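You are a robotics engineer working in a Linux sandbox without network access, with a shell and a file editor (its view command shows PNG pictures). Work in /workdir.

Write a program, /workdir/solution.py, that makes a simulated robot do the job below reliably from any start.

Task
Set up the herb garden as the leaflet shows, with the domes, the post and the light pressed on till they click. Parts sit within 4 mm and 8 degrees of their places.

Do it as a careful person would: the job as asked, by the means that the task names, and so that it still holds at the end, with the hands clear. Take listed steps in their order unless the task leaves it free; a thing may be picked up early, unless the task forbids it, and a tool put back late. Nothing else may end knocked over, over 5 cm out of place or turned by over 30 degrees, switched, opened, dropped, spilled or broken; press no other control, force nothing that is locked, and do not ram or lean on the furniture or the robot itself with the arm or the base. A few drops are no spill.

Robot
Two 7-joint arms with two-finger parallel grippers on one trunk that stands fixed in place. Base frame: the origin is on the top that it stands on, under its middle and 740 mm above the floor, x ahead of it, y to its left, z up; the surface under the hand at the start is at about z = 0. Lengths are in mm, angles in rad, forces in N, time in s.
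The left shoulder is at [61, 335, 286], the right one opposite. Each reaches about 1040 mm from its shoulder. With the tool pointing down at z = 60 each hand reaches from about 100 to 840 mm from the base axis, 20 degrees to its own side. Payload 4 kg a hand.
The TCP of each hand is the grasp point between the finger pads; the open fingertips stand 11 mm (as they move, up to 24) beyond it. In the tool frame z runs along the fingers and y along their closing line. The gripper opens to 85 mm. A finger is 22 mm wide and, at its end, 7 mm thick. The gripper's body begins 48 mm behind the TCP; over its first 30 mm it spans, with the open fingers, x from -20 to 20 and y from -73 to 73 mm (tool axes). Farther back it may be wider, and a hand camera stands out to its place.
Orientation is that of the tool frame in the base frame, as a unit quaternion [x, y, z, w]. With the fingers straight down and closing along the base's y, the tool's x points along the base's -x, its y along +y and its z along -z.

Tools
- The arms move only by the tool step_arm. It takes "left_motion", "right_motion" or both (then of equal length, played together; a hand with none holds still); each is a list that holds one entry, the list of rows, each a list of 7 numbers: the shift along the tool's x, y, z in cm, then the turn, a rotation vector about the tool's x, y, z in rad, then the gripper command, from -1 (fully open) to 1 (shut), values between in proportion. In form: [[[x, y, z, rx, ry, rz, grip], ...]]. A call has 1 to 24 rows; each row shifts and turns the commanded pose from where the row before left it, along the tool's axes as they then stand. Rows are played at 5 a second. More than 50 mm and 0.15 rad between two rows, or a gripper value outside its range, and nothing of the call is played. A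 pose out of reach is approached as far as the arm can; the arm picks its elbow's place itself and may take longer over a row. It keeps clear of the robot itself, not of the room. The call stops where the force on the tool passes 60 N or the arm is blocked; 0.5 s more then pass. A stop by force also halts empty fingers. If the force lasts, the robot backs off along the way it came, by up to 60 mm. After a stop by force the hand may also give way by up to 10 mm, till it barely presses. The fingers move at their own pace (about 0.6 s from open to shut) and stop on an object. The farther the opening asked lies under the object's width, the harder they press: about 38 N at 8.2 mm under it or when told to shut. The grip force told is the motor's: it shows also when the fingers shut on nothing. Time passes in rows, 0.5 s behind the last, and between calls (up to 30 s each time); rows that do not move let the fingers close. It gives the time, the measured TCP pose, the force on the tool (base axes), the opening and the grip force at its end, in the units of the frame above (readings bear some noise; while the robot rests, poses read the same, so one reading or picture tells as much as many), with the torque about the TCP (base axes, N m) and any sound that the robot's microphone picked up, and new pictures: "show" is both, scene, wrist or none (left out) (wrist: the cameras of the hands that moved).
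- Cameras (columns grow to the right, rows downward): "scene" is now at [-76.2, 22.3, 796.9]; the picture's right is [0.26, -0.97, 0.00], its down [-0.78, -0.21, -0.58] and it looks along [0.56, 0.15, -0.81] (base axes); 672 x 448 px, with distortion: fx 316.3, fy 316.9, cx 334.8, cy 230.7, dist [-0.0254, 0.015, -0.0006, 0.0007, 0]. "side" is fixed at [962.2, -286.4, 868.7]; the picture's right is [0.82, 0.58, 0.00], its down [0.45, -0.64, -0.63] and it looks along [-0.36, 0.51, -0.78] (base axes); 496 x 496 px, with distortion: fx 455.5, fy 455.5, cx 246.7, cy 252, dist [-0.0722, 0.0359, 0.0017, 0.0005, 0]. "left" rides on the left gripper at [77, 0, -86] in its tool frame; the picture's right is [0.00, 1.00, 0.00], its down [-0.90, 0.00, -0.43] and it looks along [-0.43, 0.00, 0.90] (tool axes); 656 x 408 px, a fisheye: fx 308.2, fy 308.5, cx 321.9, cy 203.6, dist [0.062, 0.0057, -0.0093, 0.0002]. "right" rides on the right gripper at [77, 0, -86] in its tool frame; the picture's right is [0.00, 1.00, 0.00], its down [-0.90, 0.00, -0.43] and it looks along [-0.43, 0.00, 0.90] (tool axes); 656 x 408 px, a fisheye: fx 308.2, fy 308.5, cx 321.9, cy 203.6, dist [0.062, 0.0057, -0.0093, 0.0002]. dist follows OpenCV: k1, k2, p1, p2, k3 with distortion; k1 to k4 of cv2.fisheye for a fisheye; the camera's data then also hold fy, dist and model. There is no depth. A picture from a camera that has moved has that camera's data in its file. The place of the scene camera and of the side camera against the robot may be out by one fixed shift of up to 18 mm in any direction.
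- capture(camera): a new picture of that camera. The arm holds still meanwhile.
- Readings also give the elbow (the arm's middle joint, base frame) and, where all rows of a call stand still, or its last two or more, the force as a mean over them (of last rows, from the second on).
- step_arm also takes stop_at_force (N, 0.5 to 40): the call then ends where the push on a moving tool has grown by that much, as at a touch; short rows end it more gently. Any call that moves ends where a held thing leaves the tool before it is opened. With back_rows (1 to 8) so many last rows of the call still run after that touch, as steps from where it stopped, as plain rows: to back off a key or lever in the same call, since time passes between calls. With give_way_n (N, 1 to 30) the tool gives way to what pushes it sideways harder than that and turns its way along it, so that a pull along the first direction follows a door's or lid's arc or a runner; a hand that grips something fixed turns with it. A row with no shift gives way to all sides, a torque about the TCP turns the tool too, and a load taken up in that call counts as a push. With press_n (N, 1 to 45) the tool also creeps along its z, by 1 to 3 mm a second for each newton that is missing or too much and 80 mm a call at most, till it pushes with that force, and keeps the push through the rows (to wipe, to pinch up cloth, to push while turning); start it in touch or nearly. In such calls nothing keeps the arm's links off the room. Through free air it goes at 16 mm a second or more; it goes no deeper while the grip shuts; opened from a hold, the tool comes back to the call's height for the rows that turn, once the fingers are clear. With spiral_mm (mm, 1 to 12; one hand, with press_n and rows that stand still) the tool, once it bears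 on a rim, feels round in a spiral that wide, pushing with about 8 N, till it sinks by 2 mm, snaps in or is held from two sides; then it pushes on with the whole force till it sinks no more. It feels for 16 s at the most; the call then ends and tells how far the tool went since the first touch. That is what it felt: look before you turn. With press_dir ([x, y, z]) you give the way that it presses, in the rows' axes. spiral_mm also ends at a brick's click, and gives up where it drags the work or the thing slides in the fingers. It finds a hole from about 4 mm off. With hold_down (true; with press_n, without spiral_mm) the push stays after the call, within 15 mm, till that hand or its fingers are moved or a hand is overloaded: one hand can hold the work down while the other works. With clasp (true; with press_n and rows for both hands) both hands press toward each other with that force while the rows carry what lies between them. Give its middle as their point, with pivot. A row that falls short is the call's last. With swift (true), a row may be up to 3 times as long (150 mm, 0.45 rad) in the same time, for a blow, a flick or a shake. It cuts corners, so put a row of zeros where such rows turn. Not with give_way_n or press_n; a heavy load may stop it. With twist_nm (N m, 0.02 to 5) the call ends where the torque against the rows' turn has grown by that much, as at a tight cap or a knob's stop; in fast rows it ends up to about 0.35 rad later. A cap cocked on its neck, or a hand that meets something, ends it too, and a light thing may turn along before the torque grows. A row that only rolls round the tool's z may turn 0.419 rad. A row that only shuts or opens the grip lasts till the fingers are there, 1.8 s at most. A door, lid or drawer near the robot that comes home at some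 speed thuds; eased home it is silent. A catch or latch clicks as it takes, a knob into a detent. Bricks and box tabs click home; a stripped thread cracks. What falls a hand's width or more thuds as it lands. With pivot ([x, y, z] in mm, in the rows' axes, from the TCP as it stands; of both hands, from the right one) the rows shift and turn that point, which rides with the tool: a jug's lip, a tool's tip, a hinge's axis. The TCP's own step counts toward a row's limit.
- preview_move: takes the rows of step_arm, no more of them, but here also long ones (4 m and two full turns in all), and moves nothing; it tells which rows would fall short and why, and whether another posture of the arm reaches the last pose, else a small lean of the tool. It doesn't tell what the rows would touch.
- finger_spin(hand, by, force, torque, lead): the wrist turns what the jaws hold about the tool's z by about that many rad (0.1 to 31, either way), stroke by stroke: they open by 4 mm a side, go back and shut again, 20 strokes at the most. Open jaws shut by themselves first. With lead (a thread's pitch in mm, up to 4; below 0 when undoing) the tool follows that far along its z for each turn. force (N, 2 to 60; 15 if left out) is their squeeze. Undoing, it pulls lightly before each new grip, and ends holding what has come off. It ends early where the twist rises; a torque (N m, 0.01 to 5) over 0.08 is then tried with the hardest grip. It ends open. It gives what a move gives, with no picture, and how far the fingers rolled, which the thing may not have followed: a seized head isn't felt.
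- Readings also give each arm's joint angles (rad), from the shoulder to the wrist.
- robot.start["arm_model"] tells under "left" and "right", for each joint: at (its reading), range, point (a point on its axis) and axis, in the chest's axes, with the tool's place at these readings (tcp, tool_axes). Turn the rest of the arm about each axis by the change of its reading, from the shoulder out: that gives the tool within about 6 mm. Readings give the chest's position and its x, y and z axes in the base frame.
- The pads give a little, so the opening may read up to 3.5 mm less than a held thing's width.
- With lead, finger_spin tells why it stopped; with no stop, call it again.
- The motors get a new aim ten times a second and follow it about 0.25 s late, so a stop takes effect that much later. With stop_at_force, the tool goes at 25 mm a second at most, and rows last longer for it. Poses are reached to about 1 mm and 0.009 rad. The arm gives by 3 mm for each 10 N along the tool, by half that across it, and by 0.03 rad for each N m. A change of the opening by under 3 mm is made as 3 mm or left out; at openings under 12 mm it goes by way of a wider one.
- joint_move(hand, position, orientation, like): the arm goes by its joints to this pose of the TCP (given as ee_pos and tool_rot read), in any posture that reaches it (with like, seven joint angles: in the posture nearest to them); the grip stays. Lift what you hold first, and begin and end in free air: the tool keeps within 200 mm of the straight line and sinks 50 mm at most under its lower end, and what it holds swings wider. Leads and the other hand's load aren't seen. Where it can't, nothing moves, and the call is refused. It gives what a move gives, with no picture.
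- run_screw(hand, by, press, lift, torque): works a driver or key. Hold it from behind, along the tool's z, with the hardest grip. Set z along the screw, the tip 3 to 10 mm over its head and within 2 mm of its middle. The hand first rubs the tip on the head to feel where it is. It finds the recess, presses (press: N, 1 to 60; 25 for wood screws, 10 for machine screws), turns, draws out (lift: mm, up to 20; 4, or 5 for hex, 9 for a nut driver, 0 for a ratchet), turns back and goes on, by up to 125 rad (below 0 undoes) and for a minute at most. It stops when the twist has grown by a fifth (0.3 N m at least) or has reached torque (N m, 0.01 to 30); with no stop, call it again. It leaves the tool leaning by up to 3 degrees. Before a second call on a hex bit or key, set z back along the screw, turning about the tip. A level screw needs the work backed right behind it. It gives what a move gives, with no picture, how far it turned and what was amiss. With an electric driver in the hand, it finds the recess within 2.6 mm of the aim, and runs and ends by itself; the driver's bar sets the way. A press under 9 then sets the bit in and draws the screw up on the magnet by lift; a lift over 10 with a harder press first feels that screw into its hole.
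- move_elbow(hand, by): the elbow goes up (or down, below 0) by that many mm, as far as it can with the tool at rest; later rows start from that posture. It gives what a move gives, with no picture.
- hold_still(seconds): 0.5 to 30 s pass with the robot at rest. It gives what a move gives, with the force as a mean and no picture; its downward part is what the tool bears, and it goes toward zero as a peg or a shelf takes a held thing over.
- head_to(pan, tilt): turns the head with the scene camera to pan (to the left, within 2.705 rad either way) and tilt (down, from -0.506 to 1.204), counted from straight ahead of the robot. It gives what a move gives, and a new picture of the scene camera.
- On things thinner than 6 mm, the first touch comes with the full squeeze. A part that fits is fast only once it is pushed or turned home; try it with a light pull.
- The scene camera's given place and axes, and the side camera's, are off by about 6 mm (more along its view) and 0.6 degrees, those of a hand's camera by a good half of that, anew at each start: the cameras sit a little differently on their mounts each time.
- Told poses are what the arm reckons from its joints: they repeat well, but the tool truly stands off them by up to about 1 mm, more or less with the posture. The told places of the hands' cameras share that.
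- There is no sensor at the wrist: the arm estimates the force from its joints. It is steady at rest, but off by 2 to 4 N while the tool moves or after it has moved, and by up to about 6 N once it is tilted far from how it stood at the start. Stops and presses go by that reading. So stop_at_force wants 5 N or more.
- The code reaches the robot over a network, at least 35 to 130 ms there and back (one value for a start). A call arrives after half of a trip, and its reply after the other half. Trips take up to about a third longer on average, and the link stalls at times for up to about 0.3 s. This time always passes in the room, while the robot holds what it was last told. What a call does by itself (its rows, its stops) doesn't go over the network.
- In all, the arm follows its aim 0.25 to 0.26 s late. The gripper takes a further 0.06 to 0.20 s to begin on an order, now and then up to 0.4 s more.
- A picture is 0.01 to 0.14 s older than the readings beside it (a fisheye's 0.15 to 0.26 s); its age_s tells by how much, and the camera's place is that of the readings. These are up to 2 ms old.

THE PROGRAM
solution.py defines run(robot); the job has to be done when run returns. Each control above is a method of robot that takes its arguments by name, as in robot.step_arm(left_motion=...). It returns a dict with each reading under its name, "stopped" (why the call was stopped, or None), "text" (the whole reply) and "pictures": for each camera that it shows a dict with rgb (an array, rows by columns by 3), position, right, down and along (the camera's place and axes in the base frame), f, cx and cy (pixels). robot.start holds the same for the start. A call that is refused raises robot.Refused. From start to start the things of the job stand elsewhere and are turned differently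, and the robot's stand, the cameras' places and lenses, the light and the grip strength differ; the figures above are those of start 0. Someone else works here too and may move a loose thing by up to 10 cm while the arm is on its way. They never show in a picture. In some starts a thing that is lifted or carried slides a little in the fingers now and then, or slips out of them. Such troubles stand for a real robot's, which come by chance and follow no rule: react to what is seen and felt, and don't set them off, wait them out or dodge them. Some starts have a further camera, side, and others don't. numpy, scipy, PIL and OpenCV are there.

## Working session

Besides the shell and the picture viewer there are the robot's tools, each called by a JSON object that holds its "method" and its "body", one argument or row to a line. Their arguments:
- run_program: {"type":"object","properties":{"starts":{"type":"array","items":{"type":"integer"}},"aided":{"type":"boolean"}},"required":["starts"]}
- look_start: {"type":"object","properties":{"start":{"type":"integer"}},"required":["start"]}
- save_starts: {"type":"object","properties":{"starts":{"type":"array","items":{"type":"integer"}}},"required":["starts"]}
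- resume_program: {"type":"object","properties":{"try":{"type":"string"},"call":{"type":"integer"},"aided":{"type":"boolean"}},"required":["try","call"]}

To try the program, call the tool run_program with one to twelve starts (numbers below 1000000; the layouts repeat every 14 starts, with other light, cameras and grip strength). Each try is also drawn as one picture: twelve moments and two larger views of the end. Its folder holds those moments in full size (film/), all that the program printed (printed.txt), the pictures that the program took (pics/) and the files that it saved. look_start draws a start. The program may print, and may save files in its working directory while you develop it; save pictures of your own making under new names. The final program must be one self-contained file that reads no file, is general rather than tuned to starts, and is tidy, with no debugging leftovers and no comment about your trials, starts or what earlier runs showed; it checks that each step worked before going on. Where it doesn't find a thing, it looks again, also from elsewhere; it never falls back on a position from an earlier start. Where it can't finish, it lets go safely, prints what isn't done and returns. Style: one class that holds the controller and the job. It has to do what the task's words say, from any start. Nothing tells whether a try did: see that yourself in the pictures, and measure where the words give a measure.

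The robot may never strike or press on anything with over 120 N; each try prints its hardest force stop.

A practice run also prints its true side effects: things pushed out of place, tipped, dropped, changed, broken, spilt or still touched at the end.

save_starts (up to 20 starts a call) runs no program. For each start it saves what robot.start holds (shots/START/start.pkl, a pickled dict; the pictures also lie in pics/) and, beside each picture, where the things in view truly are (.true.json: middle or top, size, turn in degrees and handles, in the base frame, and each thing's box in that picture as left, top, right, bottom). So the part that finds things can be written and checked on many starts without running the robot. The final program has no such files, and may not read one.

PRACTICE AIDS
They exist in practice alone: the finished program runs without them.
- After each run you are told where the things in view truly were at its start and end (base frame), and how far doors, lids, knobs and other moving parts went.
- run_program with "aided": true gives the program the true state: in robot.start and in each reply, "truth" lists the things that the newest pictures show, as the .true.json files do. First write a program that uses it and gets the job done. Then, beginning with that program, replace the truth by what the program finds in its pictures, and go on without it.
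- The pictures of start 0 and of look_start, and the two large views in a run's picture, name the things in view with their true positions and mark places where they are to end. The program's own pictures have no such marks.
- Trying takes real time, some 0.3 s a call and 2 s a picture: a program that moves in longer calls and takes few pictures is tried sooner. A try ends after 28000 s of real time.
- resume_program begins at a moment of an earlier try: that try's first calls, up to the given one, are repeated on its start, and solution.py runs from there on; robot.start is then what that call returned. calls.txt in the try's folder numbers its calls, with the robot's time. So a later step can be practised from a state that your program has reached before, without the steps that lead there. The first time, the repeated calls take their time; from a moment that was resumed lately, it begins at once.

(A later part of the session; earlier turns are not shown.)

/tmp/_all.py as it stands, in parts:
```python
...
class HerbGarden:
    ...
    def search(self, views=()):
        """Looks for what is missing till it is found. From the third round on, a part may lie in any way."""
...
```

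```bash
cd /workdir; python - <<'E'
import glob,re,collections
cnt=collections.Counter(); sp=collections.Counter()
for f in sorted(glob.glob('runs/0[2-4]*_start*/log.txt')):
    if int(f[5:8])<27: continue
    L=open(f).read().splitlines(); k=None
    for i,l in enumerate(L):
        m=re.search(r'INSERT (\w+)',l)
        if m: k=m.group(1); cnt[k]+=1
        if 'spiral_mm' in l:
            sp[k]+=1
            if k=='dome':
                o=[re.search(r'off (\[.*?\])',x) for x in L[i-2:i+1]]
                ih=[x for x in L[i-6:i] if 'in hand' in x]
                print(f[5:-8],[x.group(1) for x in o if x], re.search(r'w [\d.]+ (\[.*?\] \[.*?\])',ih[-1]).group(1) if ih else '')
print(cnt,sp)
E
sed -n 128,156p runs/040_start113/log.txt | cut -c1-250; sed -n 110,180p dev/src/b_shapes.py
```

```text
027_start42 ['[-0.9  1.4  6.5]', '[-0.6  1.4  6.5]', '[-1.4  4.5 -2. ]'] [ 1.7  0.  -0.2] [ 0.1  0.2 -0.1]
027_start43 ['[-0.9  0.2  6.3]', '[-0.6 -0.   5.9]', '[-3.1 -0.8  0.6]'] [-0.1  0.1  0.1] [ 0.1  0.4 -0.1]
027_start50 ['[-0.   0.4  6.3]', '[0.4 0.5 6.1]', '[ 1.7  3.5 -1.6]'] [-1.3  0.  -0.4] [-0.2 -0.1  0. ]
028_start54 ['[-0.5 -0.5  4. ]', '[ 0.  -0.5  3.6]', '[-1.2 -1.  -2.1]'] [-0.4  0.1 -0.4] [-0.1  0.4 -0.1]
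028_start58 ['[ 0.7 -0.4  6. ]', '[0.8 0.2 5.5]', '[-0.3  3.8  0.6]'] [0.1 0.1 0.1] [-0.  -0.5 -0.1]
028_start61 ['[-0.6  0.2  6.5]', '[-0.5 -0.1  5.3]', '[-2.3 -0.1 -1.2]'] [0.3 0.  0.1] [ 0.2 -0.1 -0. ]
029_start57 ['[ 0.  -0.4  7.2]', '[ 0.2 -0.5  5.1]', '[-1.5 -1.7 -1.1]'] [0.1 0.1 0. ] [-0.4  0.1 -0. ]
029_start59 ['[ 0.5 -0.   5.3]', '[ 0.7 -0.1  4.9]', '[-0.5 -2.1  0.1]'] [0.2 0.  0.1] [ 0.1  0.2 -0. ]
029_start59 ['[0.4 0.1 7.6]', '[ 0.5 -0.   6.2]', '[-0.4 -1.4  0.9]'] [-0.3  0.  -0.3] [ 0.   0.2 -0. ]
029_start60 ['[-0.3  0.7 11.9]', '[ 0.   0.7 11.9]', '[ 0.2 -2.3 11.7]'] [-0.8 -0.  -0.1] [-0.  -0.4 -0.1]
029_start60 ['[ 0.5 -1.5  9.4]', '[ 1.  -1.2  9.2]', '[0.6 2.  0.1]'] [-1.9  0.1 -1.9] [ 0.1 17.6 -0.1]
029_start60 ['[ 1.3 -0.1  7. ]', '[ 1.3 -0.1  6.7]', '[1.6 0.1 1. ]'] [ 0.2 -0.  -0.2] [ 0.2 -0.   0.1]
030_start60 ['[ 0.1 -1.6  6.4]', '[ 0.1 -1.5  5.7]', '[ 0.9 -3.3  0.4]'] [ 0.7  0.2 -0.4] [-0.2  0.5 -0.1]
030_start60 ['[ 1.2 -2.2  6.4]', '[ 1.5 -2.1  5.9]', '[ 0.7 -3.9 -1.1]'] [ 0.5  0.  -0. ] [ 0.2  0.1 -0. ]
030_start64 ['[-0.1 -0.8  5.1]', '[ 0.1 -0.8  5. ]', '[-1.3 -1.9 -0.5]'] [1.3 0.2 0.1] [-0.3 -0.1  0.1]
030_start64 ['[0.7 0.2 5.6]', '[0.6 0.1 5.4]', '[-1.8 -1.8  0.4]'] [ 0.7 -0.   0.2] [ 0.2 -0.2 -0. ]
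030_start65 ['[-0.5  0.   7.6]', '[-0.3 -0.   7.5]', '[-1.6 -2.1  1. ]'] [ 0.   0.1 -0.2] [-0.3  0.6 -0.1]
030_start67 ['[0.2 1.1 7.2]', '[0.6 1.  6.9]', '[ 0.7 -0.1  0.8]'] [ 0.2  0.  -0.2] [0.1 0.1 0. ]
031_start63 ['[-1.1  1.1  7.4]', '[-0.5  0.8  7. ]', '[0.2 0.2 1.2]'] [ 0.2  0.1 -0.3] [ 0.  -0.1  0. ]
031_start70 ['[-1.3  0.9  7. ]', '[-0.9  1.   6.1]', '[-1.4  1.   0.9]'] [0.3 0.2 0.1] [-0.2 -0.1  0.1]
032_start73 ['[-1.  -0.9  7.5]', '[-0.5 -2.4  6.4]', '[-0.9 -2.4  0.9]'] [ 0.3  0.1 -0.1] [ 0.  -0.3 -0.2]
032_start76 ['[-0.1  1.6  8.2]', '[-0.5  0.6  5.5]', '[-1.1  4.4 -0.2]'] [ 0.4  0.  -0.5] [ 0.1  0.2 -0. ]
032_start78 ['[0.4 2.1 7.6]', '[0.6 2.1 7.3]', '[0.9 0.9 0.5]'] [-0.   0.1  0.1] [-0.3 -0.2  0. ]
032_start79 ['[ 1.  -1.6  6.1]', '[ 0.9 -1.6  5.5]', '[-1.  -2.6  0.3]'] [0.3 0.1 0.1] [-0.3  0.1  0. ]
033_start80 ['[-0.2  0.6  6.1]', '[0.8 0.3 6.2]', '[-1.9 -0.4  1.1]'] [-0.   0.1 -0.5] [-0.1 -0.1  0. ]
033_start82 ['[-0.1 -0.5  6.4]', '[ 0.4 -1.1  4.9]', '[-1.5 -2.4 -0.1]'] [-0.   0.2 -0.1] [-0.3  0.2 -0.1]
033_start83 ['[-0.3  0.1  5. ]', '[0.2 0.  4.7]', '[-0.1 -2.2 -0.6]'] [-0.7  0.1 -1. ] [-0.6 -0.2 -0.1]
033_start83 ['[1.5 2.2 5.8]', '[1.6 1.  5.6]', '[1.5 1.1 0. ]'] [ 0.2 -0.1  0.1] [-0.   0.1  0.1]
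033_start85 ['[ 0.3 -0.   4.9]', '[ 0.1 -0.   4.9]', '[-5.6  0.6 -0.4]'] [-0.2  0.   0.1] [ 0.1 -0.   0. ]
034_start90 ['[-1.1  1.4  5. ]', '[-1.   1.4  5. ]', '[-1.9  0.5 -0.1]'] [ 0.1  0.  -0.1] [-0.3 -0.3  0. ]
034_start91 ['[-0.4 -2.   5.4]', '[ 0.3 -1.8  5.6]', '[ 0.7 -2.6 -0.1]'] [ 0.7  0.  -0.1] [ 0.1 -0.5 -0.1]
034_start93 ['[ 0.6 -0.   8.3]', '[ 1.2 -0.2  7.5]', '[-0.4  3.6  0.6]'] [ 0.4 -0.  -0.4] [-0.1 -0.4  0. ]
034_start93 ['[ 0.4 -0.2  8.2]', '[ 0.8 -0.4  7.8]', '[-1.2 -2.5  4.4]'] [ 0.3  0.1 -0.2] [-0.2  0.2 -0. ]
034_start94 ['[-0.1 -0.2  6.1]', '[-0.2 -0.1  6. ]', '[1.2 2.5 0.9]'] [ 0.2 -0.1 -0.5] [ 0.1 -0.5 -0. ]
040_start110 ['[0.  0.3 7.4]', '[0.2 0.2 7.2]', '[-1.2 -1.1  0.3]'] [ 0.5  0.1 -0.2] [ 0.1  0.4 -0.1]
040_start110 ['[ 0.3 -1.   6.8]', '[-1.1 -1.6 -1.2]'] [-0.1 -0.  -0.2] [ 0.2  0.1 -0.1]
040_start111 ['[-0.4 -1.1  7. ]', '[ 0.1 -1.4  6.8]', '[ 0.5 -1.7  1.1]'] [0.5 0.  0. ] [-0.4 -0.2  0.1]
040_start112 ['[-0.   0.3  5.5]', '[0.1 0.3 5.4]', '[-0.7  1.2  0.1]'] [-0.1  0.   0.4] [-0.2  0.5  0.1]
040_start113 ['[-0.2  0.1  7.6]', '[0.1 0.1 7.5]', '[0.7 2.7 0.7]'] [ 0.4  0.1 -0.1] [ 0.   0.1 -0.1]
Counter({'basket': 184, 'plug': 178, 'dome': 178, 'deck': 68, 'post': 60, 'light': 57}) Counter({'dome': 39, 'light': 8, 'post': 7, 'deck': 2})
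 371.2 INSERT dome 9 lean 20 head 73
 376.6   in hand v65 agree 0.83/33 w 45.5 [-0.1 -0.  -0.6] [ 0.2  0.5 -0.1] dome at [556.  295.1 139.2] tilt 0.4 yaw -92.2
 376.6   follow v65 True agree 0.80->0.84/205 moved [-0.2 -0.9  0.1] 0.0 garden
 379.6      {'stop_at_force': 7} off [ 0.  -1.6  6.5] F [ 0.3 -1.   0.2] w 48.9 stopped in row 5 (left hand): the force on the tool changed by as much as was asked; the c 
 381.7      {'press_n': 10} off [ 0.6 -1.2  0.7] F [-2.  -1.1  9.9] w 48.9  
 381.7        heard: snap ['dome', 'dome']
 383.5      {'press_n': 22} off [ 0.5 -1.4 -0.6] F [-4.5 -1.6 21.9] w 48.9  
 384.8      {'press_n': 3} off [ 0.3 -1.3 -0.5] F [ 1.2 -2.4  1.4] w 48.9  
 388.6   follow v66 True agree 0.80->0.84/247 moved [-0.4 -0.7 -0.1] 0.0 garden
 388.6   follow v66 True agree 0.87->0.87/42 moved [0.3 0.2 0.4] 0.2 dome at [555.9 294.2 100.2] tilt 0.2 yaw -91.8
 388.6 choose 0.9s cost 2.4 
 388.6 FETCH dome at [251.2 112.2  23.9] tilt 0.0 yaw 160.0 grip at [-3.3  1.9 25.5] lean 10 head -50 w 48.0
 395.1   follow v67 True agree 0.80->0.86/43 moved [-0.2  1.2 -0. ] 0.0 dome at [251.  113.3  23.9] tilt 0.0 yaw 160.0
 398.1   follow v68 True agree 0.89->0.90/48 moved [-0.3  0.3 -0. ] 0.0 dome at [250.8 113.7  23.8] tilt 0.0 yaw 160.0
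 404.6   in hand v69 agree 0.77/33 w 44.7 [-0.2  0.1 -0.3] [-0.3 -0.2  0. ] dome at [250.1 114.6  67.4] tilt 0.4 yaw 160.1
 404.6 INSERT dome 7 lean 10 head -32
 409.0   in hand v70 agree 0.82/34 w 44.7 [ 0.4  0.1 -0.1] [ 0.   0.1 -0.1] dome at [594.8 127.1 141.7] tilt 0.1 yaw 178.2
 409.0   follow v70 True agree 0.75->0.76/234 moved [-0.4  0.4 -0.5] 0.0 garden
 414.1      {'stop_at_force': 7} off [-0.2  0.1  7.6] F [-0.5 -0.2  1.2] w 48.1 stopped in row 5 (left hand): the force on the tool changed by as much as was asked; the c 
 416.3      {'press_n': 10} off [0.1 0.1 7.5] F [-1.1 -0.6  9.5] w 48.1  
 421.0      {'press_n': 12, 'spiral_mm': 4} off [0.7 2.7 0.7] F [-0.5 -0.8  1.8] w 48.1 stopped in row 2 (left hand): it sank and bears again, or is held from two sides; the comm 
 421.0        heard: snap ['dome', 'dome', 'dome']
 422.7      {'press_n': 22} off [ 0.9  2.  -1.1] F [-8.2  1.6 21.5] w 48.1  
 424.1      {'press_n': 3} off [ 0.9  1.9 -0.9] F [-1.4 -1.   2.6] w 48.1  
 427.9   follow v71 True agree 0.73->0.77/235 moved [-0.6  0.7 -0.4] 0.1 garden
 427.9   follow v71 True agree 0.70->0.85/44 moved [1.4 1.2 1.1] 0.5 dome at [596.  129.3 100.6] tilt 0.5 yaw 178.2
 427.9 choose 2.0s cost 30.2 spot
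 427.9 FETCH post at [195.4 203.4  23.5] tilt 89.8 yaw -1.2 grip at [  0.   14.2 100.2] lean 20 head -91 w 24
 435.2   follow v72 True agree 0.69->0.73/98 moved [0.8 2.4 0. ] 0.3 post at [195.8 205.9  23.5] tilt 89.9 yaw -1.4
    """Grips on a low thing whose fingers end just over the floor, however they are pitched."""
    return [grip for pitch in pitches for grip in
            grip_family((x, y, floor + 11 * abs(np.sin(np.radians(pitch)))), headings, [pitch], width, 0.0, **options)]


AROUND = range(0, 360, 15)
DECK.grips = [grip for x in (RIB_X, -RIB_X) for grip in
              low_grips(x, 0, (90, 270), [0] + both_ways(8, 16, 24), 5.0, 12.0, squeeze=5, play=26)]
UPTURNED = both_ways(*range(90, 180, 15)) + [180]
BASKET.grips = (grip_family((0, 0, 48.5), AROUND, [0, 10, -10], 43.5, 4.0, 5, 22)
                + grip_family((0, 0, 48.5), AROUND, both_ways(*range(20, 81, 10)), 49.0, 9.0, 6, 18, 1.0)
                + grip_family((0, 0, 37), AROUND, UPTURNED, 49.0, 7.0, 6, 18, fits=False))
PLUG.grips = (grip_family((0, 0, 49), AROUND, [0] + both_ways(*range(10, 81, 10)), 29.0, 6.5, 5, 20)
              + grip_family((0, 0, 43), AROUND, UPTURNED, 29.0, 5.0, 5, 20, fits=False)
              + grip_family((0, 0, 12), AROUND, UPTURNED[-5:], 22.0, 6.0, 6, 20, 5.0, fits=False)
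              + [grip for roll in (90, -90) for grip in
                 grip_family((0, 0, 28), AROUND, [0], 56.0, 4.5, 5, 16, 10.0, fits=False, roll=roll)])
DOME.grips = (grip_family((0, 0, 2.5), AROUND, [0], 48.0, 0.0, 9, 18)
              + grip_family((0, 0, 4.0), AROUND, both_ways(10), 48.0, 0.0, 9, 18, 1.0)
              + [grip for pitch in (20, 30, 40) for grip in
                 grip_family((0, 0, 2 + 5 * np.sin(np.radians(pitch))), AROUND, both_ways(pitch), 48.0, 0.0, 9, 18,
                             pitch / 10, aside=6.0)]
              + grip_family((0, 0, 13), AROUND, both_ways(50, 60, 70), 48.0, 6.0, 9, 18, 12.0)
              + grip_family((0, 0, 10), AROUND, both_ways(75) + UPTURNED, 48.0, 7.0, 9, 18, fits=False))
POST.grips = (grip_family((0, 0, 188), (0, 180), [0] + both_ways(10, 20, 30), 14.0, 14.0, 14, 26)
              + [grip for z, depth in product((20, 55, 95, 115, 140, 185), (9.5, 5.5, 3.5))
                 for heading, width in (((90, 28), (0, 18)) if z < 35 else ((90, 24), (0, 14)))
                 for grip in grip_family((0, 0, z), (heading, heading + 180),
                                         both_ways(70, 80, 90) if z > 90 else both_ways(90, 100, 110), width, depth,
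                                         width, 24, 9.5 - depth + abs(z - 95) / 5 + 15 * (z < 90), False)])
LIGHT.grips = (low_grips(0, SOCKET_Y, (90, 270), [0] + both_ways(10, 20, 30), 38.0, 4.0, squeeze=38, play=24)
               + [grip for skew in (0, 12, -12, 24, -24) for x, y, heading, width in
                  ((0, SOCKET_Y, 90, 38.0), (0, 46, 90, 30.0), (42, 0, 0, 54.0), (-42, 0, 0, 54.0),
                   (70, 0, 0, 54.0), (-70, 0, 0, 54.0))
                  for grip in low_grips(x, y, (heading, heading + 180), (0, 25, 40, 50, 56, 61), width, 2.5,
                                        squeeze=width, play=26 + abs(skew), fits=False, skew=skew,
                                        cost=abs(skew) / 3 + np.hypot(x, y - 10) / 20)])


def goes_in(part, lead, entry, inside, ledge=0, push=0, button=None, foot=(0, 0, 0)):
    """Tells how a part goes into its seat.

    It is brought `lead` above the seat. From `entry` down a rim can catch its `foot`, and under `inside` it is surely
    in. What surrounds the seat reaches up to `ledge` on the part. A `push` in N sets it, and a part that clicks can
    also be pressed home on its `button`.
    """
    vars(part).update(lead=lead, entry=entry, inside=inside, ledge=ledge, push=push, button=button, foot=np.array(foot))


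goes_in(DECK, 35, 6, 3.5, push=8)
goes_in(BASKET, 60, 39, 5, ledge=39)
goes_in(PLUG, 70, 49, 5, ledge=49)
goes_in(DOME, 40, 9, 4, ledge=-1, push=22, button=(0, 0, 28.5))
goes_in(POST, 55, 28, 16, push=30, button=(0, 0, 199))
goes_in(LIGHT, 40, 17, 12.5, push=34, button=(0, SOCKET_Y, 22), foot=(0, SOCKET_Y, 0))

APPROACH = 55.0
LIFT = 45.0
REGRIP_COST = 20.0
PARKED = pointing(470, 420, 400, -45)

# Places, headings and tilts of the tool from which the hand camera sees the whole work area from all sides.
SURVEY = [(520, 330, 200, -90, 40), (330, 170, 230, -80, 0), (300, 300, 200, -130, 15), (400, 200, 200, 0, 15),
          (500, 200, 190, 0, -25), (600, 170, 250, -50, 20), (760, 260, 200, -20, 40), (850, 150, 190, 20, 50),
          (570, 230, 250, 60, 25), (560, 100, 200, 90, 40), (380, 100, 190, 95, 25), (340, 250, 240, 90, 0)]
UNKNOWN = kind("unknown", [box(520, 200, 0, 120, x=620, y=200),
                           solid(outline(320, 125, 0, 0, 580, -100), outline(320, 55, 0, 280, 580, -170))])
```

```bash
cd /workdir; cat > solution.py <<'E'
import numpy as np, cv2
from scipy.spatial.transform import Rotation
def show(r,tag):
    t=[(u['name'].split()[-1],u['centre'],u['tilt']) for u in r.get('truth',[]) if u['name'].split()[-1] in ('basket','dome')]
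    print(tag,r['time_s'],r['left_ee_pos'],[l for l in r['text'].splitlines() if l.startswith('heard')],t)
def run(robot):
    R=Rotation.from_quat(robot.start['left_tool_rot']).as_matrix()
    g=1-2*39/85
    r=robot.step_arm(left_motion=[[[0,0,0,0,0,0,g]]*2],press_n=12,spiral_mm=4,press_dir=(-R[2]).tolist())
    print(r['text'][-500:])
    r={**r,**robot.capture(camera='scene')}; show(r,'end')
E
```

```text
(no output)
```

{"method": "resume_program", "body": {
  "try": "040_start113",
  "call": 280,
  "aided": true
}}

```text
start 113: the program ran to its end; ended at 421 s after 2 calls; force stops 0; side effects: herb dome3 is still touched; picture: runs/044_start113/film.png
truly, at the start (base frame, mm): herb garden tank middle [561.0, 208.0, 39.0], turned 103.0 degrees; grow deck middle [805.0, 265.0, 22.0], turned -95.0 degrees; grow basket middle [394.0, 325.0, 36.0], turned -95.0 degrees; peat plug middle [292.0, 293.0, 38.0], turned 104.0 degrees; grow basket middle [406.0, 214.0, 36.0], turned -74.0 degrees; peat plug middle [323.0, 202.0, 38.0], turned 179.0 degrees; grow basket middle [393.0, 111.0, 36.0], turned 179.0 degrees; peat plug middle [321.0, 112.0, 38.0], turned 179.0 degrees; grow dome middle [303.0, 362.0, 22.0], turned 119.0 degrees; grow dome middle [255.0, 204.0, 25.0], turned 179.0 degrees; grow dome middle [253.0, 114.0, 25.0], turned 179.0 degrees; lamp post middle [197.0, 205.0, 24.0], turned -1.0 degrees; grow light middle [968.0, 176.0, 21.0], turned 82.0 degrees; herb garden leaflet middle [512.0, -104.0, 133.0], turned -173.0 degrees; herb garden parts board middle [301.0, 203.0, 12.0], turned 179.0 degrees
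truly, at the end (base frame, mm): herb garden tank middle [561.0, 208.0, 39.0], turned 103.0 degrees; grow deck middle [577.0, 213.0, 84.0], turned -77.0 degrees; grow basket middle [577.0, 212.0, 69.0], turned -150.0 degrees; grow basket middle [597.0, 131.0, 69.0], turned -107.0 degrees; grow basket middle [557.0, 296.0, 69.0], turned 176.0 degrees; grow dome middle [577.0, 212.0, 101.0], turned 3.0 degrees; grow dome middle [557.0, 296.0, 101.0], turned -74.0 degrees; grow dome middle [598.0, 131.0, 102.0], turned -163.0 degrees; lamp post middle [197.0, 205.0, 24.0], turned -1.0 degrees; grow light middle [968.0, 176.0, 21.0], turned 82.0 degrees; herb garden leaflet middle [512.0, -104.0, 133.0], turned -173.0 degrees; herb garden parts board middle [866.0, 209.0, 5.0], turned 170.0 degrees; herb garden parts board middle [301.0, 203.0, 12.0], turned 179.0 degrees
inger_force: 0.1
right_joint angles: [-0.037, 0.22, -0.288, 1.222, 0.063, 1.707, 2.904]
right_elbow: [150.1, -339.0, 696.9]
left joints allow a turn about the tool's z of: [3.142, -3.84]
the left tool went since the first touch: [0.3, 4.2, -6.6]
chest position: [-0.1, 0.1, 285.8]
chest axes: [[1.0, 0.0, 0.0], [0.0, 1.0, 0.0], [0.0, 0.0, 1.0]]
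head pan, tilt: [0.248, 0.929]
stopped in row 2 (left hand): it sank and bears again, or is held from two sides; the commanded pose is now the measured one
end 420.9 [600.2, 130.1, 112.0] [] [('basket', [577.0, 212.0, 69.0], 0), ('basket', [597.0, 131.0, 69.0], 0), ('basket', [557.0, 296.0, 69.0], 0), ('dome', [577.0, 212.0, 101.0], 0), ('dome', [557.0, 296.0, 101.0], 0), ('dome', [598.0, 131.0, 102.0], 1)]
```

```bash
cd /workdir; cat dev/src/d3_find.py
```

```text
    # ------------------------------------------------------------ finding things

    def of_kind(self, *parts):
        return [thing for part in parts for thing in self.things if thing.kind is part]

    def hulls(self, views):
        """For each cell of the grid and each colour, how well the views agree that the cell has that colour.

        Pixels that a known thing accounts for count for little.
        """
        cells = GRID.reshape(-1, 3)
        total = np.zeros((len(cells), len(PALETTE) + 1), np.float32)
        for view in views:
            pixels = np.vstack([project(view, some).astype(np.float32) for some in np.array_split(cells, 40)])
            seen = np.flatnonzero(sample(view.clear, pixels) > 0.99)
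            if self.tank.pose is not None:
                behind = seen[sample(shadow(view, TANK.solids, self.tank.pose), pixels[seen]) > 0]
                hidden = blocked(view.camera[:3, 3], cells[behind], TANK.solids, self.tank.pose)
                seen = np.setdiff1d(seen, behind[hidden], True)
            shares = {colour: share / np.float32(255) for colour, share in view.shares.items()}
            shares["black"] += shares["brown"]
            for thing in self.obstacles():
                covered = shadow(view, thing.kind.solids, thing.pose) > 0
                for colour in {"white", "black"} if thing.kind is LEAFLET else set(thing.kind.edges.colour) - {""}:
                    shares[colour] = np.where(covered, np.minimum(shares[colour], 0.35), shares[colour])
            total[seen] += sample(np.dstack([*shares.values(), view.clear]), pixels[seen])
        return (total[:, :-1] / np.maximum(total[:, -1:], 2)).reshape(GRID.shape[:3] + (-1,))

    @staticmethod
    def guesses(part, hulls, rests, floors):
        """Resting poses in which a kind of thing fills its colours' hulls, with their scores, the best first."""
        def values(spots, cells, colours):
            x, y, z = (np.clip(spots[:, axis, None] + cells[:, axis], 0, GRID.shape[axis] - 1) for axis in range(3))
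            return hulls[x, y, z, colours] ** (2 if part is POST else 3)

        stride = 1 + int(part.radius / 110)
        spots = np.argwhere(np.ones(GRID.shape[:2] + (1,), bool)[::stride, ::stride]) * stride
        out = []
        for rest in rests:
            pairs, colours = template(part, rest)
            dark = colours == colours.max()
            headings = np.arange(0, 360, 360 if part.round and abs(rest[2, 2]) > 0.99 else min(10, 900 // part.radius))
            for pose in np.concatenate([shift(z=floor) @ turn("z", headings) for floor in floors]):
                inner, outer = np.round(apply(pose, pairs) / CELL).astype(int).swapaxes(0, 1)
                near = spots[values(spots, inner[dark][:10], colours[dark][:10]).mean(1) > 0.15]
                for some, least in ((np.flatnonzero(dark)[:30], 0.08), (slice(None), 0.12)):
                    gain = values(near, inner[some], colours[some]) - values(near, outer[some], colours[some])
                    score = (gain.mean(1) + gain[:, dark[some]].mean(1)) / 2
                    near, score = near[score > least], score[score > least]
                out += [(score[i], shift(*GRID[tuple(near[i])]) @ pose @ rest, rest) for i in np.argsort(-score)[:60]]
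        return sorted(out, key=lambda guess: -guess[0])

    def find(self, part, views, hulls, floors=(0,), within=(-np.inf, np.inf)):
        """Looks for the missing things of a kind between two values of x; those that it finds get their poses."""
        missing = [thing for thing in self.missing() if thing.kind is part]
        if not missing:
            return
        enough = 6 + 6 * len(missing) if part.round or part is POST else 3
        searches = [(part.rests, floors, 0.0, enough)]
        if any(thing.fell for thing in missing):
            searches.append((part.tumbles, range(0, 101, 10), 0.04, enough + 15))
        found, chosen = [], []
        for rests, heights, doubt, enough in searches:
            tried = []
            for score, pose, rest in self.guesses(part, hulls, rests, heights):
                middle, reach = apply(pose, [part.middle])[0], min(0.7 * part.radius, 60)
                if (any(np.linalg.norm(middle - at) < reach and way is rest and axis @ pose[:3, 2] > 0.88
                        for at, way, axis in tried) or not within[0] < middle[0] < within[1]
                        or self.inland(middle) < 0 or not self.can_rest(part, pose)):
                    continue
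                tried.append((middle, rest, pose[:3, 2]))
                found += [(agreement - doubt + 0.1 * score, guess)
                          for agreement, guess in self.try_guess(part, pose, views) if agreement - doubt > 0.52]
                chosen = []
                for _, guess in sorted(found, key=lambda option: -option[0]):
                    if not self.overlaps(part, guess.pose, chosen):
                        chosen.append(guess)
                if len(tried) >= enough * (1 if len(chosen) >= len(missing) else 3):
                    break
        for thing, guess in zip(missing, chosen):
            thing.pose = guess.pose
            self.fit([thing], views, [FLAT if part in (TANK, *SCENERY) else LOOSE], (4, 2.5, 2))
            self.level(thing, views)

    def try_guess(self, part, pose, views):
        """Fits a guessed pose and its twins to the views; yields those that could be true, with their agreements."""
        reaches = (25, 16, 10, 6, 3, 2) if part is LEAFLET else (10, 6, 3, 2)
        for twin in self.twins(part, pose):
            guess = Record(kind=part, pose=pose @ twin)
            self.fit([guess], views, [FLAT if part in (TANK, *SCENERY) else LOOSE], reaches)
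            agreement, shown = self.agreement([guess], views)
            if part is POST and agreement < 0.35:
                return
            if agreement > 0.5 and shown > 0.6 * part.radius and self.can_rest(part, guess.pose):
                yield agreement, guess

    @staticmethod
    def twins(part, pose):
        return turn("z", AROUND[::2]) if part is POST and lean(pose) < 30 else part.twins

    def can_rest(self, part, pose):
        """Whether a thing at a pose would be borne by something, without being sunk into anything."""
        boards = self.of_kind(PARTS_BOARD, FAR_BOARD)
        if part in (TANK, *SCENERY):
            return "board" in part.name or not self.overlaps(part, pose, self.obstacles(*boards))
        points = apply(pose, part.skin)
        height = points[:, 2] - np.nan_to_num(self.bare_height(points))
        unseen = BOARD_TOP * (sum(board.pose is not None for board in boards) < 2)
        borne = min(height.min() - unseen, self.gaps(pose[None], part.skin, self.obstacles())[0]) < 9
        sunk = min(np.percentile(height, 10), np.median(height[points[:, 2] < points[:, 2].min() + 4])) < -3.5
        return borne and not sunk and not self.overlaps(part, pose, self.obstacles(*boards))

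    def level(self, thing, views):
        """Stands a thing that is all but upright truly so, and gives a round one a level x axis."""
        if thing.kind.round:
            axis = thing.pose[:3, 2]
            thing.pose = (shift(*thing.pose[:3, 3]) @ turn("z", np.degrees(np.arctan2(axis[0], -axis[1])))
                          @ turn("x", lean(thing.pose)))
        floors = np.array([0, BOARD_TOP, DECK_TOP])
        floor = floors[np.abs(floors - thing.pose[2, 3]).argmin()]
        if thing.kind is DOME and lean(thing.pose) < 45 and thing.pose[2, 3] < 20:
            self.rest_dome(thing, views)
        elif lean(thing.pose) < (4 if thing.kind.round else 1) and abs(thing.pose[2, 3] - floor) < 2.5:
            thing.pose = shift(*thing.pose[:2, 3], floor) @ turn("z", heading_of(thing.pose))
            self.fit([thing], views, [FLAT], (3, 2))

    def rest_dome(self, dome, views):
        """A dome's outline hardly tells its tilt, so it is tried both flat and leaning on a board's edge."""
        around = apply(turn("z", np.arange(0, 360, 2.0)), [[24, 0, 0]])[:, 0]
        start, options = dome.pose, []
        for tilts, bonus in (([0], 0.02), (np.arange(8, 28), 0)):
            dome.pose = start
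            heading, tilt = (grid.ravel() for grid in np.meshgrid(np.arange(0, 360, 10), tilts))
            for _ in range(3):
                x, y, _ = apply(dome.pose, [DOME.middle])[0]
                poses = shift(x, y) @ turn("z", heading) @ turn("x", tilt) @ shift(*-DOME.middle)
                rim = apply(poses, around)
                height = (np.nan_to_num(self.bare_height(rim)) - rim[..., 2]).max(1)
                dome.pose = shift(z=height.min()) @ poses[height.argmin()]
                self.fit([dome], views, [(3, 3, 0.05, 0.03, 0.03, 0.03)], (4, 2))
            if not options or height.min() < options[0][2] + 1:
                options.append((self.agreement([dome], views)[0] + bonus, dome.pose, height.min()))
        dome.pose = max(options, key=lambda option: option[0])[1]

    @staticmethod
    def overlaps(part, pose, things):
        """Whether a thing at a pose would lie partly within one of the things."""
        core = apply(pose, part.middle + 0.7 * (part.skin - part.middle))
        return any((distance(body, apply(inverse(thing.pose), core), 1.0) < 0).mean() > 0.1
                   for thing in things for body in thing.kind.solids)

    def inland(self, points):
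        """How far points lie within the table's outline."""
        return -(points[..., :2] @ self.table[:, :2].T + self.table[:, 2]).max(-1)

    def bare_height(self, points):
        """The height of the table or board under points; not a number off the table."""
        height = np.where(self.inland(points) > 25, 0.0, np.nan)
        for board in self.of_kind(PARTS_BOARD, FAR_BOARD):
            if board.pose is not None:
                local = apply(inverse(board.pose), points * [1, 1, 0] + [0, 0, 5])
                height[distance(board.kind.solids[0], local, 1.0) < 0] = BOARD_TOP
        return height

    def calibrate(self, views):
        """Finds the colour cast, the table's outline and how the camera truly sits on the hand."""
        self.balance(views)
        for view in views:
            self.develop(view)
        hulls = self.hulls(views)
        top = cv2.erode((hulls[:, :, 0, :2].sum(2) > 0.6).astype(np.uint8), np.ones((3, 3), np.uint8))
        _, labels, sizes, _ = cv2.connectedComponentsWithStats(top)
        cells = np.isin(labels, 1 + np.flatnonzero(sizes[1:, cv2.CC_STAT_AREA] > 300))
        self.table = ConvexHull(GRID[:, :, 0, :2][cells]).equations - [0, 0, 1.5 * CELL]
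        marks = [Record(kind=part, pose=pose) for part in (TANK, DECK) for pose in
                 [pose for _, pose, _ in self.guesses(part, hulls, part.rests, (0,))[:40]
                  if not self.overlaps(part, pose, self.obstacles())][:1]]
        self.fit(marks, views, [(8, 8, 10 * (mark.kind is DECK) + 0.05, 0.03, 0.03, 6) for mark in marks],
                 (14, 10, 7, 4, 2.5, 2), mount=True)
        self.calibrated = True
        for view in views:
            self.develop(view)

    def find_missing(self, views):
        """Looks for all missing things in the views; returns whether none is missing any more."""
        self.find_in_place(self.garden(), views)
        if self.tank.pose is None:
            self.find_garden(views)
        if self.tank.pose is not None:
            self.find_in_seats(views)
            for thing in self.things:
                self.find_in_place([thing], views)
            sides = {PARTS_BOARD.name: (-np.inf, self.tank.pose[0, 3]), FAR_BOARD.name: (self.tank.pose[0, 3], np.inf)}
            floors = (0, BOARD_TOP, DECK_TOP if self.seats[0].thing else DECK_TOP - 6)
            for parts in ((*SCENERY, DECK), (LIGHT, PLUG, DOME), (BASKET, POST)):
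                if any(thing.pose is None for thing in self.of_kind(*parts)):
                    hulls = self.hulls(views)
                    for part in parts:
                        self.find(part, views, hulls, (0,) if part in SCENERY else floors,
                                  sides.get(part.name, (-np.inf, np.inf)))
        return not self.missing()

    def find_in_place(self, things, views):
        """Looks whether missing things, as one body, are still about where they were last seen."""
        first = things[0]
        if first.pose is None and first.last is not None and not (first.fell and first.kind.round):
            for thing in things:
                thing.pose = thing.last
            loose = not first.seated and first.kind not in SCENERY
            if not self.follow(things, views, LOOSE if loose else FLAT, 0.68 if first.kind is POST else 0.6):
                for thing in things:
                    thing.pose = None
            elif loose:
                self.level(first, views)

    def find_garden(self, views):
        """Finds the tank, by the deck once that is on it, and with it all that has been fitted."""
        deck = self.seats[0].thing
        if deck is None:
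            return self.find(TANK, views, self.hulls(views))
        self.find(DECK, views, self.hulls(views), (deck.last[2, 3],))
        if deck.pose is None:
            return
        options = []
        for twin in (0, 180):
            swing = turn("z", heading_of(deck.pose) + twin - heading_of(deck.last))
            move = shift(*deck.pose[:2, 3], 0) @ swing @ shift(*-deck.last[:2, 3], 0)
            guess = Record(kind=TANK, pose=move @ self.tank.last)
            options.append((self.agreement([guess], views)[0] + 0.05 * move[0, 0], move))
        for thing in self.garden():
            thing.pose = max(options, key=lambda option: option[0])[1] @ thing.last
        self.follow(self.garden(), views)

    def find_in_seats(self, views):
        """Looks for missing parts in the free seats."""
        for seat in self.seats:
            thing = next((thing for thing in self.of_kind(seat.kind) if thing.pose is None), None)
            if thing and seat.thing is None and seat.carrier.thing:
                thing.pose = self.seat_poses(seat)[0]
                if self.follow([thing], views, LOOSE if seat.kind is DOME else IN_SEAT, 0.62):
                    self.take_seat(thing)
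                else:
                    thing.pose = None

    def survey(self):
        """Looks over the table, calibrates the camera and finds everything."""
        views = self.look_from([pointing(*place) for place in SURVEY])
        self.calibrate(views)
        if not self.find_missing(views):
            self.search(views)
        self.fit(self.things, views, [FLAT if lean(thing.pose) < 0.5 else LOOSE for thing in self.things],
                 (3, 2, 2), mount=True)
        for thing in self.things:
            self.level(thing, views)

    def search_rounds(self, surveyed):
        """Tool poses to look from, round by round: where a missing thing was, over the whole table, then elsewhere."""
        places = [apply(thing.last, [thing.kind.middle])[0] for thing in self.missing() if thing.last is not None]
        if places:
            yield self.vantages(np.r_[places[0][:2], 40], 4, 200.0)
        if not surveyed:
            yield [shift(z=self.skyline()) @ pointing(*place) for place in SURVEY]
        for x in (230, 450, 700, 950):
            yield np.concatenate([self.vantages(np.array([x, y, 20.0]), 3) for y in (60, 340)])

    def search(self, views=()):
        """Looks for what is missing till it is found. From the third round on, a part may lie in any way."""
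        views = list(views)
        for number, tools in enumerate(self.search_rounds(bool(views))):
            for thing in self.missing():
                thing.fell |= number >= 2 and bool(thing.kind.grips) and not thing.seated
            fresh = self.look_from(tools)
            views += fresh
            self.lose_moved(fresh, self.garden())
            if self.find_missing(views):
                return
        self.things = [thing for thing in self.things if thing.pose is not None or thing.kind not in SCENERY]
        if self.missing():
            raise Stuck("not found: " + ", ".join(thing.kind.name for thing in self.missing()))

    # ------------------------------------------------------------ keeping track

    def garden(self):
        return [thing for thing in self.things if thing.seated]

    def lose(self, thing, fell=False):
        """Notes that a thing has to be looked for; after a fall it may lie in any way."""
        thing.fell = fell
        for other in self.garden() if thing.seated else [thing]:
            if other.pose is not None:
                other.last, other.pose = other.pose, None

    def follow(self, things, views, spread=FLAT, least=0.5):
        """Fits things, as one body, to new views; returns whether they are there, or None if too little shows."""
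        before = [thing.pose for thing in things]
        if self.agreement(things, views)[1] < 5 * len(things) ** 0.8 + 15 * (self.tank in things):
            return None
        self.fit(things, views, [spread], (np.clip(2 * spread[0], 4, 10), 4, 2.5, 2))
        there = bool(self.agreement(things, views)[0] > least)
        if not there:
            for thing, pose in zip(things, before):
                thing.pose = pose
        return there

    def measure_garden(self):
        """Looks at the tank and all that is on it from several sides."""
        views = self.look_from(self.vantages(apply(self.tank.pose, [[0, 20, DECK_TOP]])[0], 3))
        if not self.follow(self.garden(), views):
            self.lose(self.tank)
            raise Setback("the tank has been moved")
        return views

    def lose_moved(self, views, but):
        """Gives up for lost the things that the views don't show where they were, and returns them."""
        gone = []
        for thing in self.placed(*but):
            agreement, shown = self.agreement([thing], views)
            if agreement < 0.3 and shown > max(18, thing.kind.radius / 3):
                pose = thing.pose
                if not self.follow([thing], views, STEADY, 0.45):
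                    gone.append(thing)
                thing.pose = pose
        for thing in gone:
            self.lose(thing)
        return gone

    def check(self, view, *but, least=0.35):
        """Makes sure that what a view shows is where it was; returns how the garden stands off its place in it.

        That small offset is the error of the arm's posture there, so it holds for what the hand does next.
        """
        garden = self.garden()
        before = [thing.pose for thing in garden]
        gone = [self.tank] if self.follow(garden, [view], STEADY, least) is False else []
        offset = self.tank.pose @ inverse(before[0])
        for thing, pose in zip(garden, before):
            thing.pose = pose
        gone += self.lose_moved([view], [*but, *garden])
        if self.tank in gone:
            self.lose(self.tank)
        if gone:
            raise Setback("moved: " + ", ".join(thing.kind.name for thing in gone))
        if apart(before[0], offset @ before[0])[0] > 4.5:
            self.garden_measured = False
            raise Setback("the tank has shifted")
        return offset

    def fit_in_hand(self, view):
        """Measures how the held thing sits between the fingers: it may have slid, swung, rolled or given way.

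        Returns how well the view bears that out.
        """
        thing, part, best = self.held, self.held.kind, None
        holds = [thing.in_hand] + [hold for hold in self.as_gripped if max(apart(thing.in_hand, hold)) > 2.5]
        rolls = [0] + both_ways(7, 14) if part is POST and self.grip.width > 20 else [0]
        squash = np.diag([1, min((view.width - 0.8) / self.grip.width, 1) if part is DOME else 1, 1, 1])
        near = (1.5, 0.4, 1.0, 1.5, 1 if part is POST else 2, 1.5), (5, 3, 2, 1.5)
        far = (6, 0.6, 6, 3, 12 if part.round else 3, 3), (14, 10, 7, 4, 2.5, 1.5)
        doubt = 0.1 if part.round else 0.13 if part is POST and lean(thing.pose) > 45 else 0.05
        tries = [(0, near, 0.0), (0, far, doubt)]
        if not part.round:
            tries += [(swing, near, doubt) for swing in both_ways(7, 15, 25)]
        if part is LIGHT:
            tries += [(swing, far, 0.25) for swing in both_ways(7, 15, 25)]
        for hold, roll, (swing, (spread, reaches), penalty) in product(holds, rolls, tries):
            start = turn("y", swing) @ hold @ turn("z", roll)
            thing.pose = view.tool @ squash @ start
            self.fit([thing], [view], [spread], reaches, [view.tool])
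            agreement = self.agreement([thing], [view])[0] - penalty - abs(roll) / 400
            if best is None or agreement > best[0]:
                best = agreement, thing.pose @ inverse(squash @ start) @ start
        thing.pose = best[1]
        thing.in_hand = inverse(view.tool) @ thing.pose
        return best[0]
```

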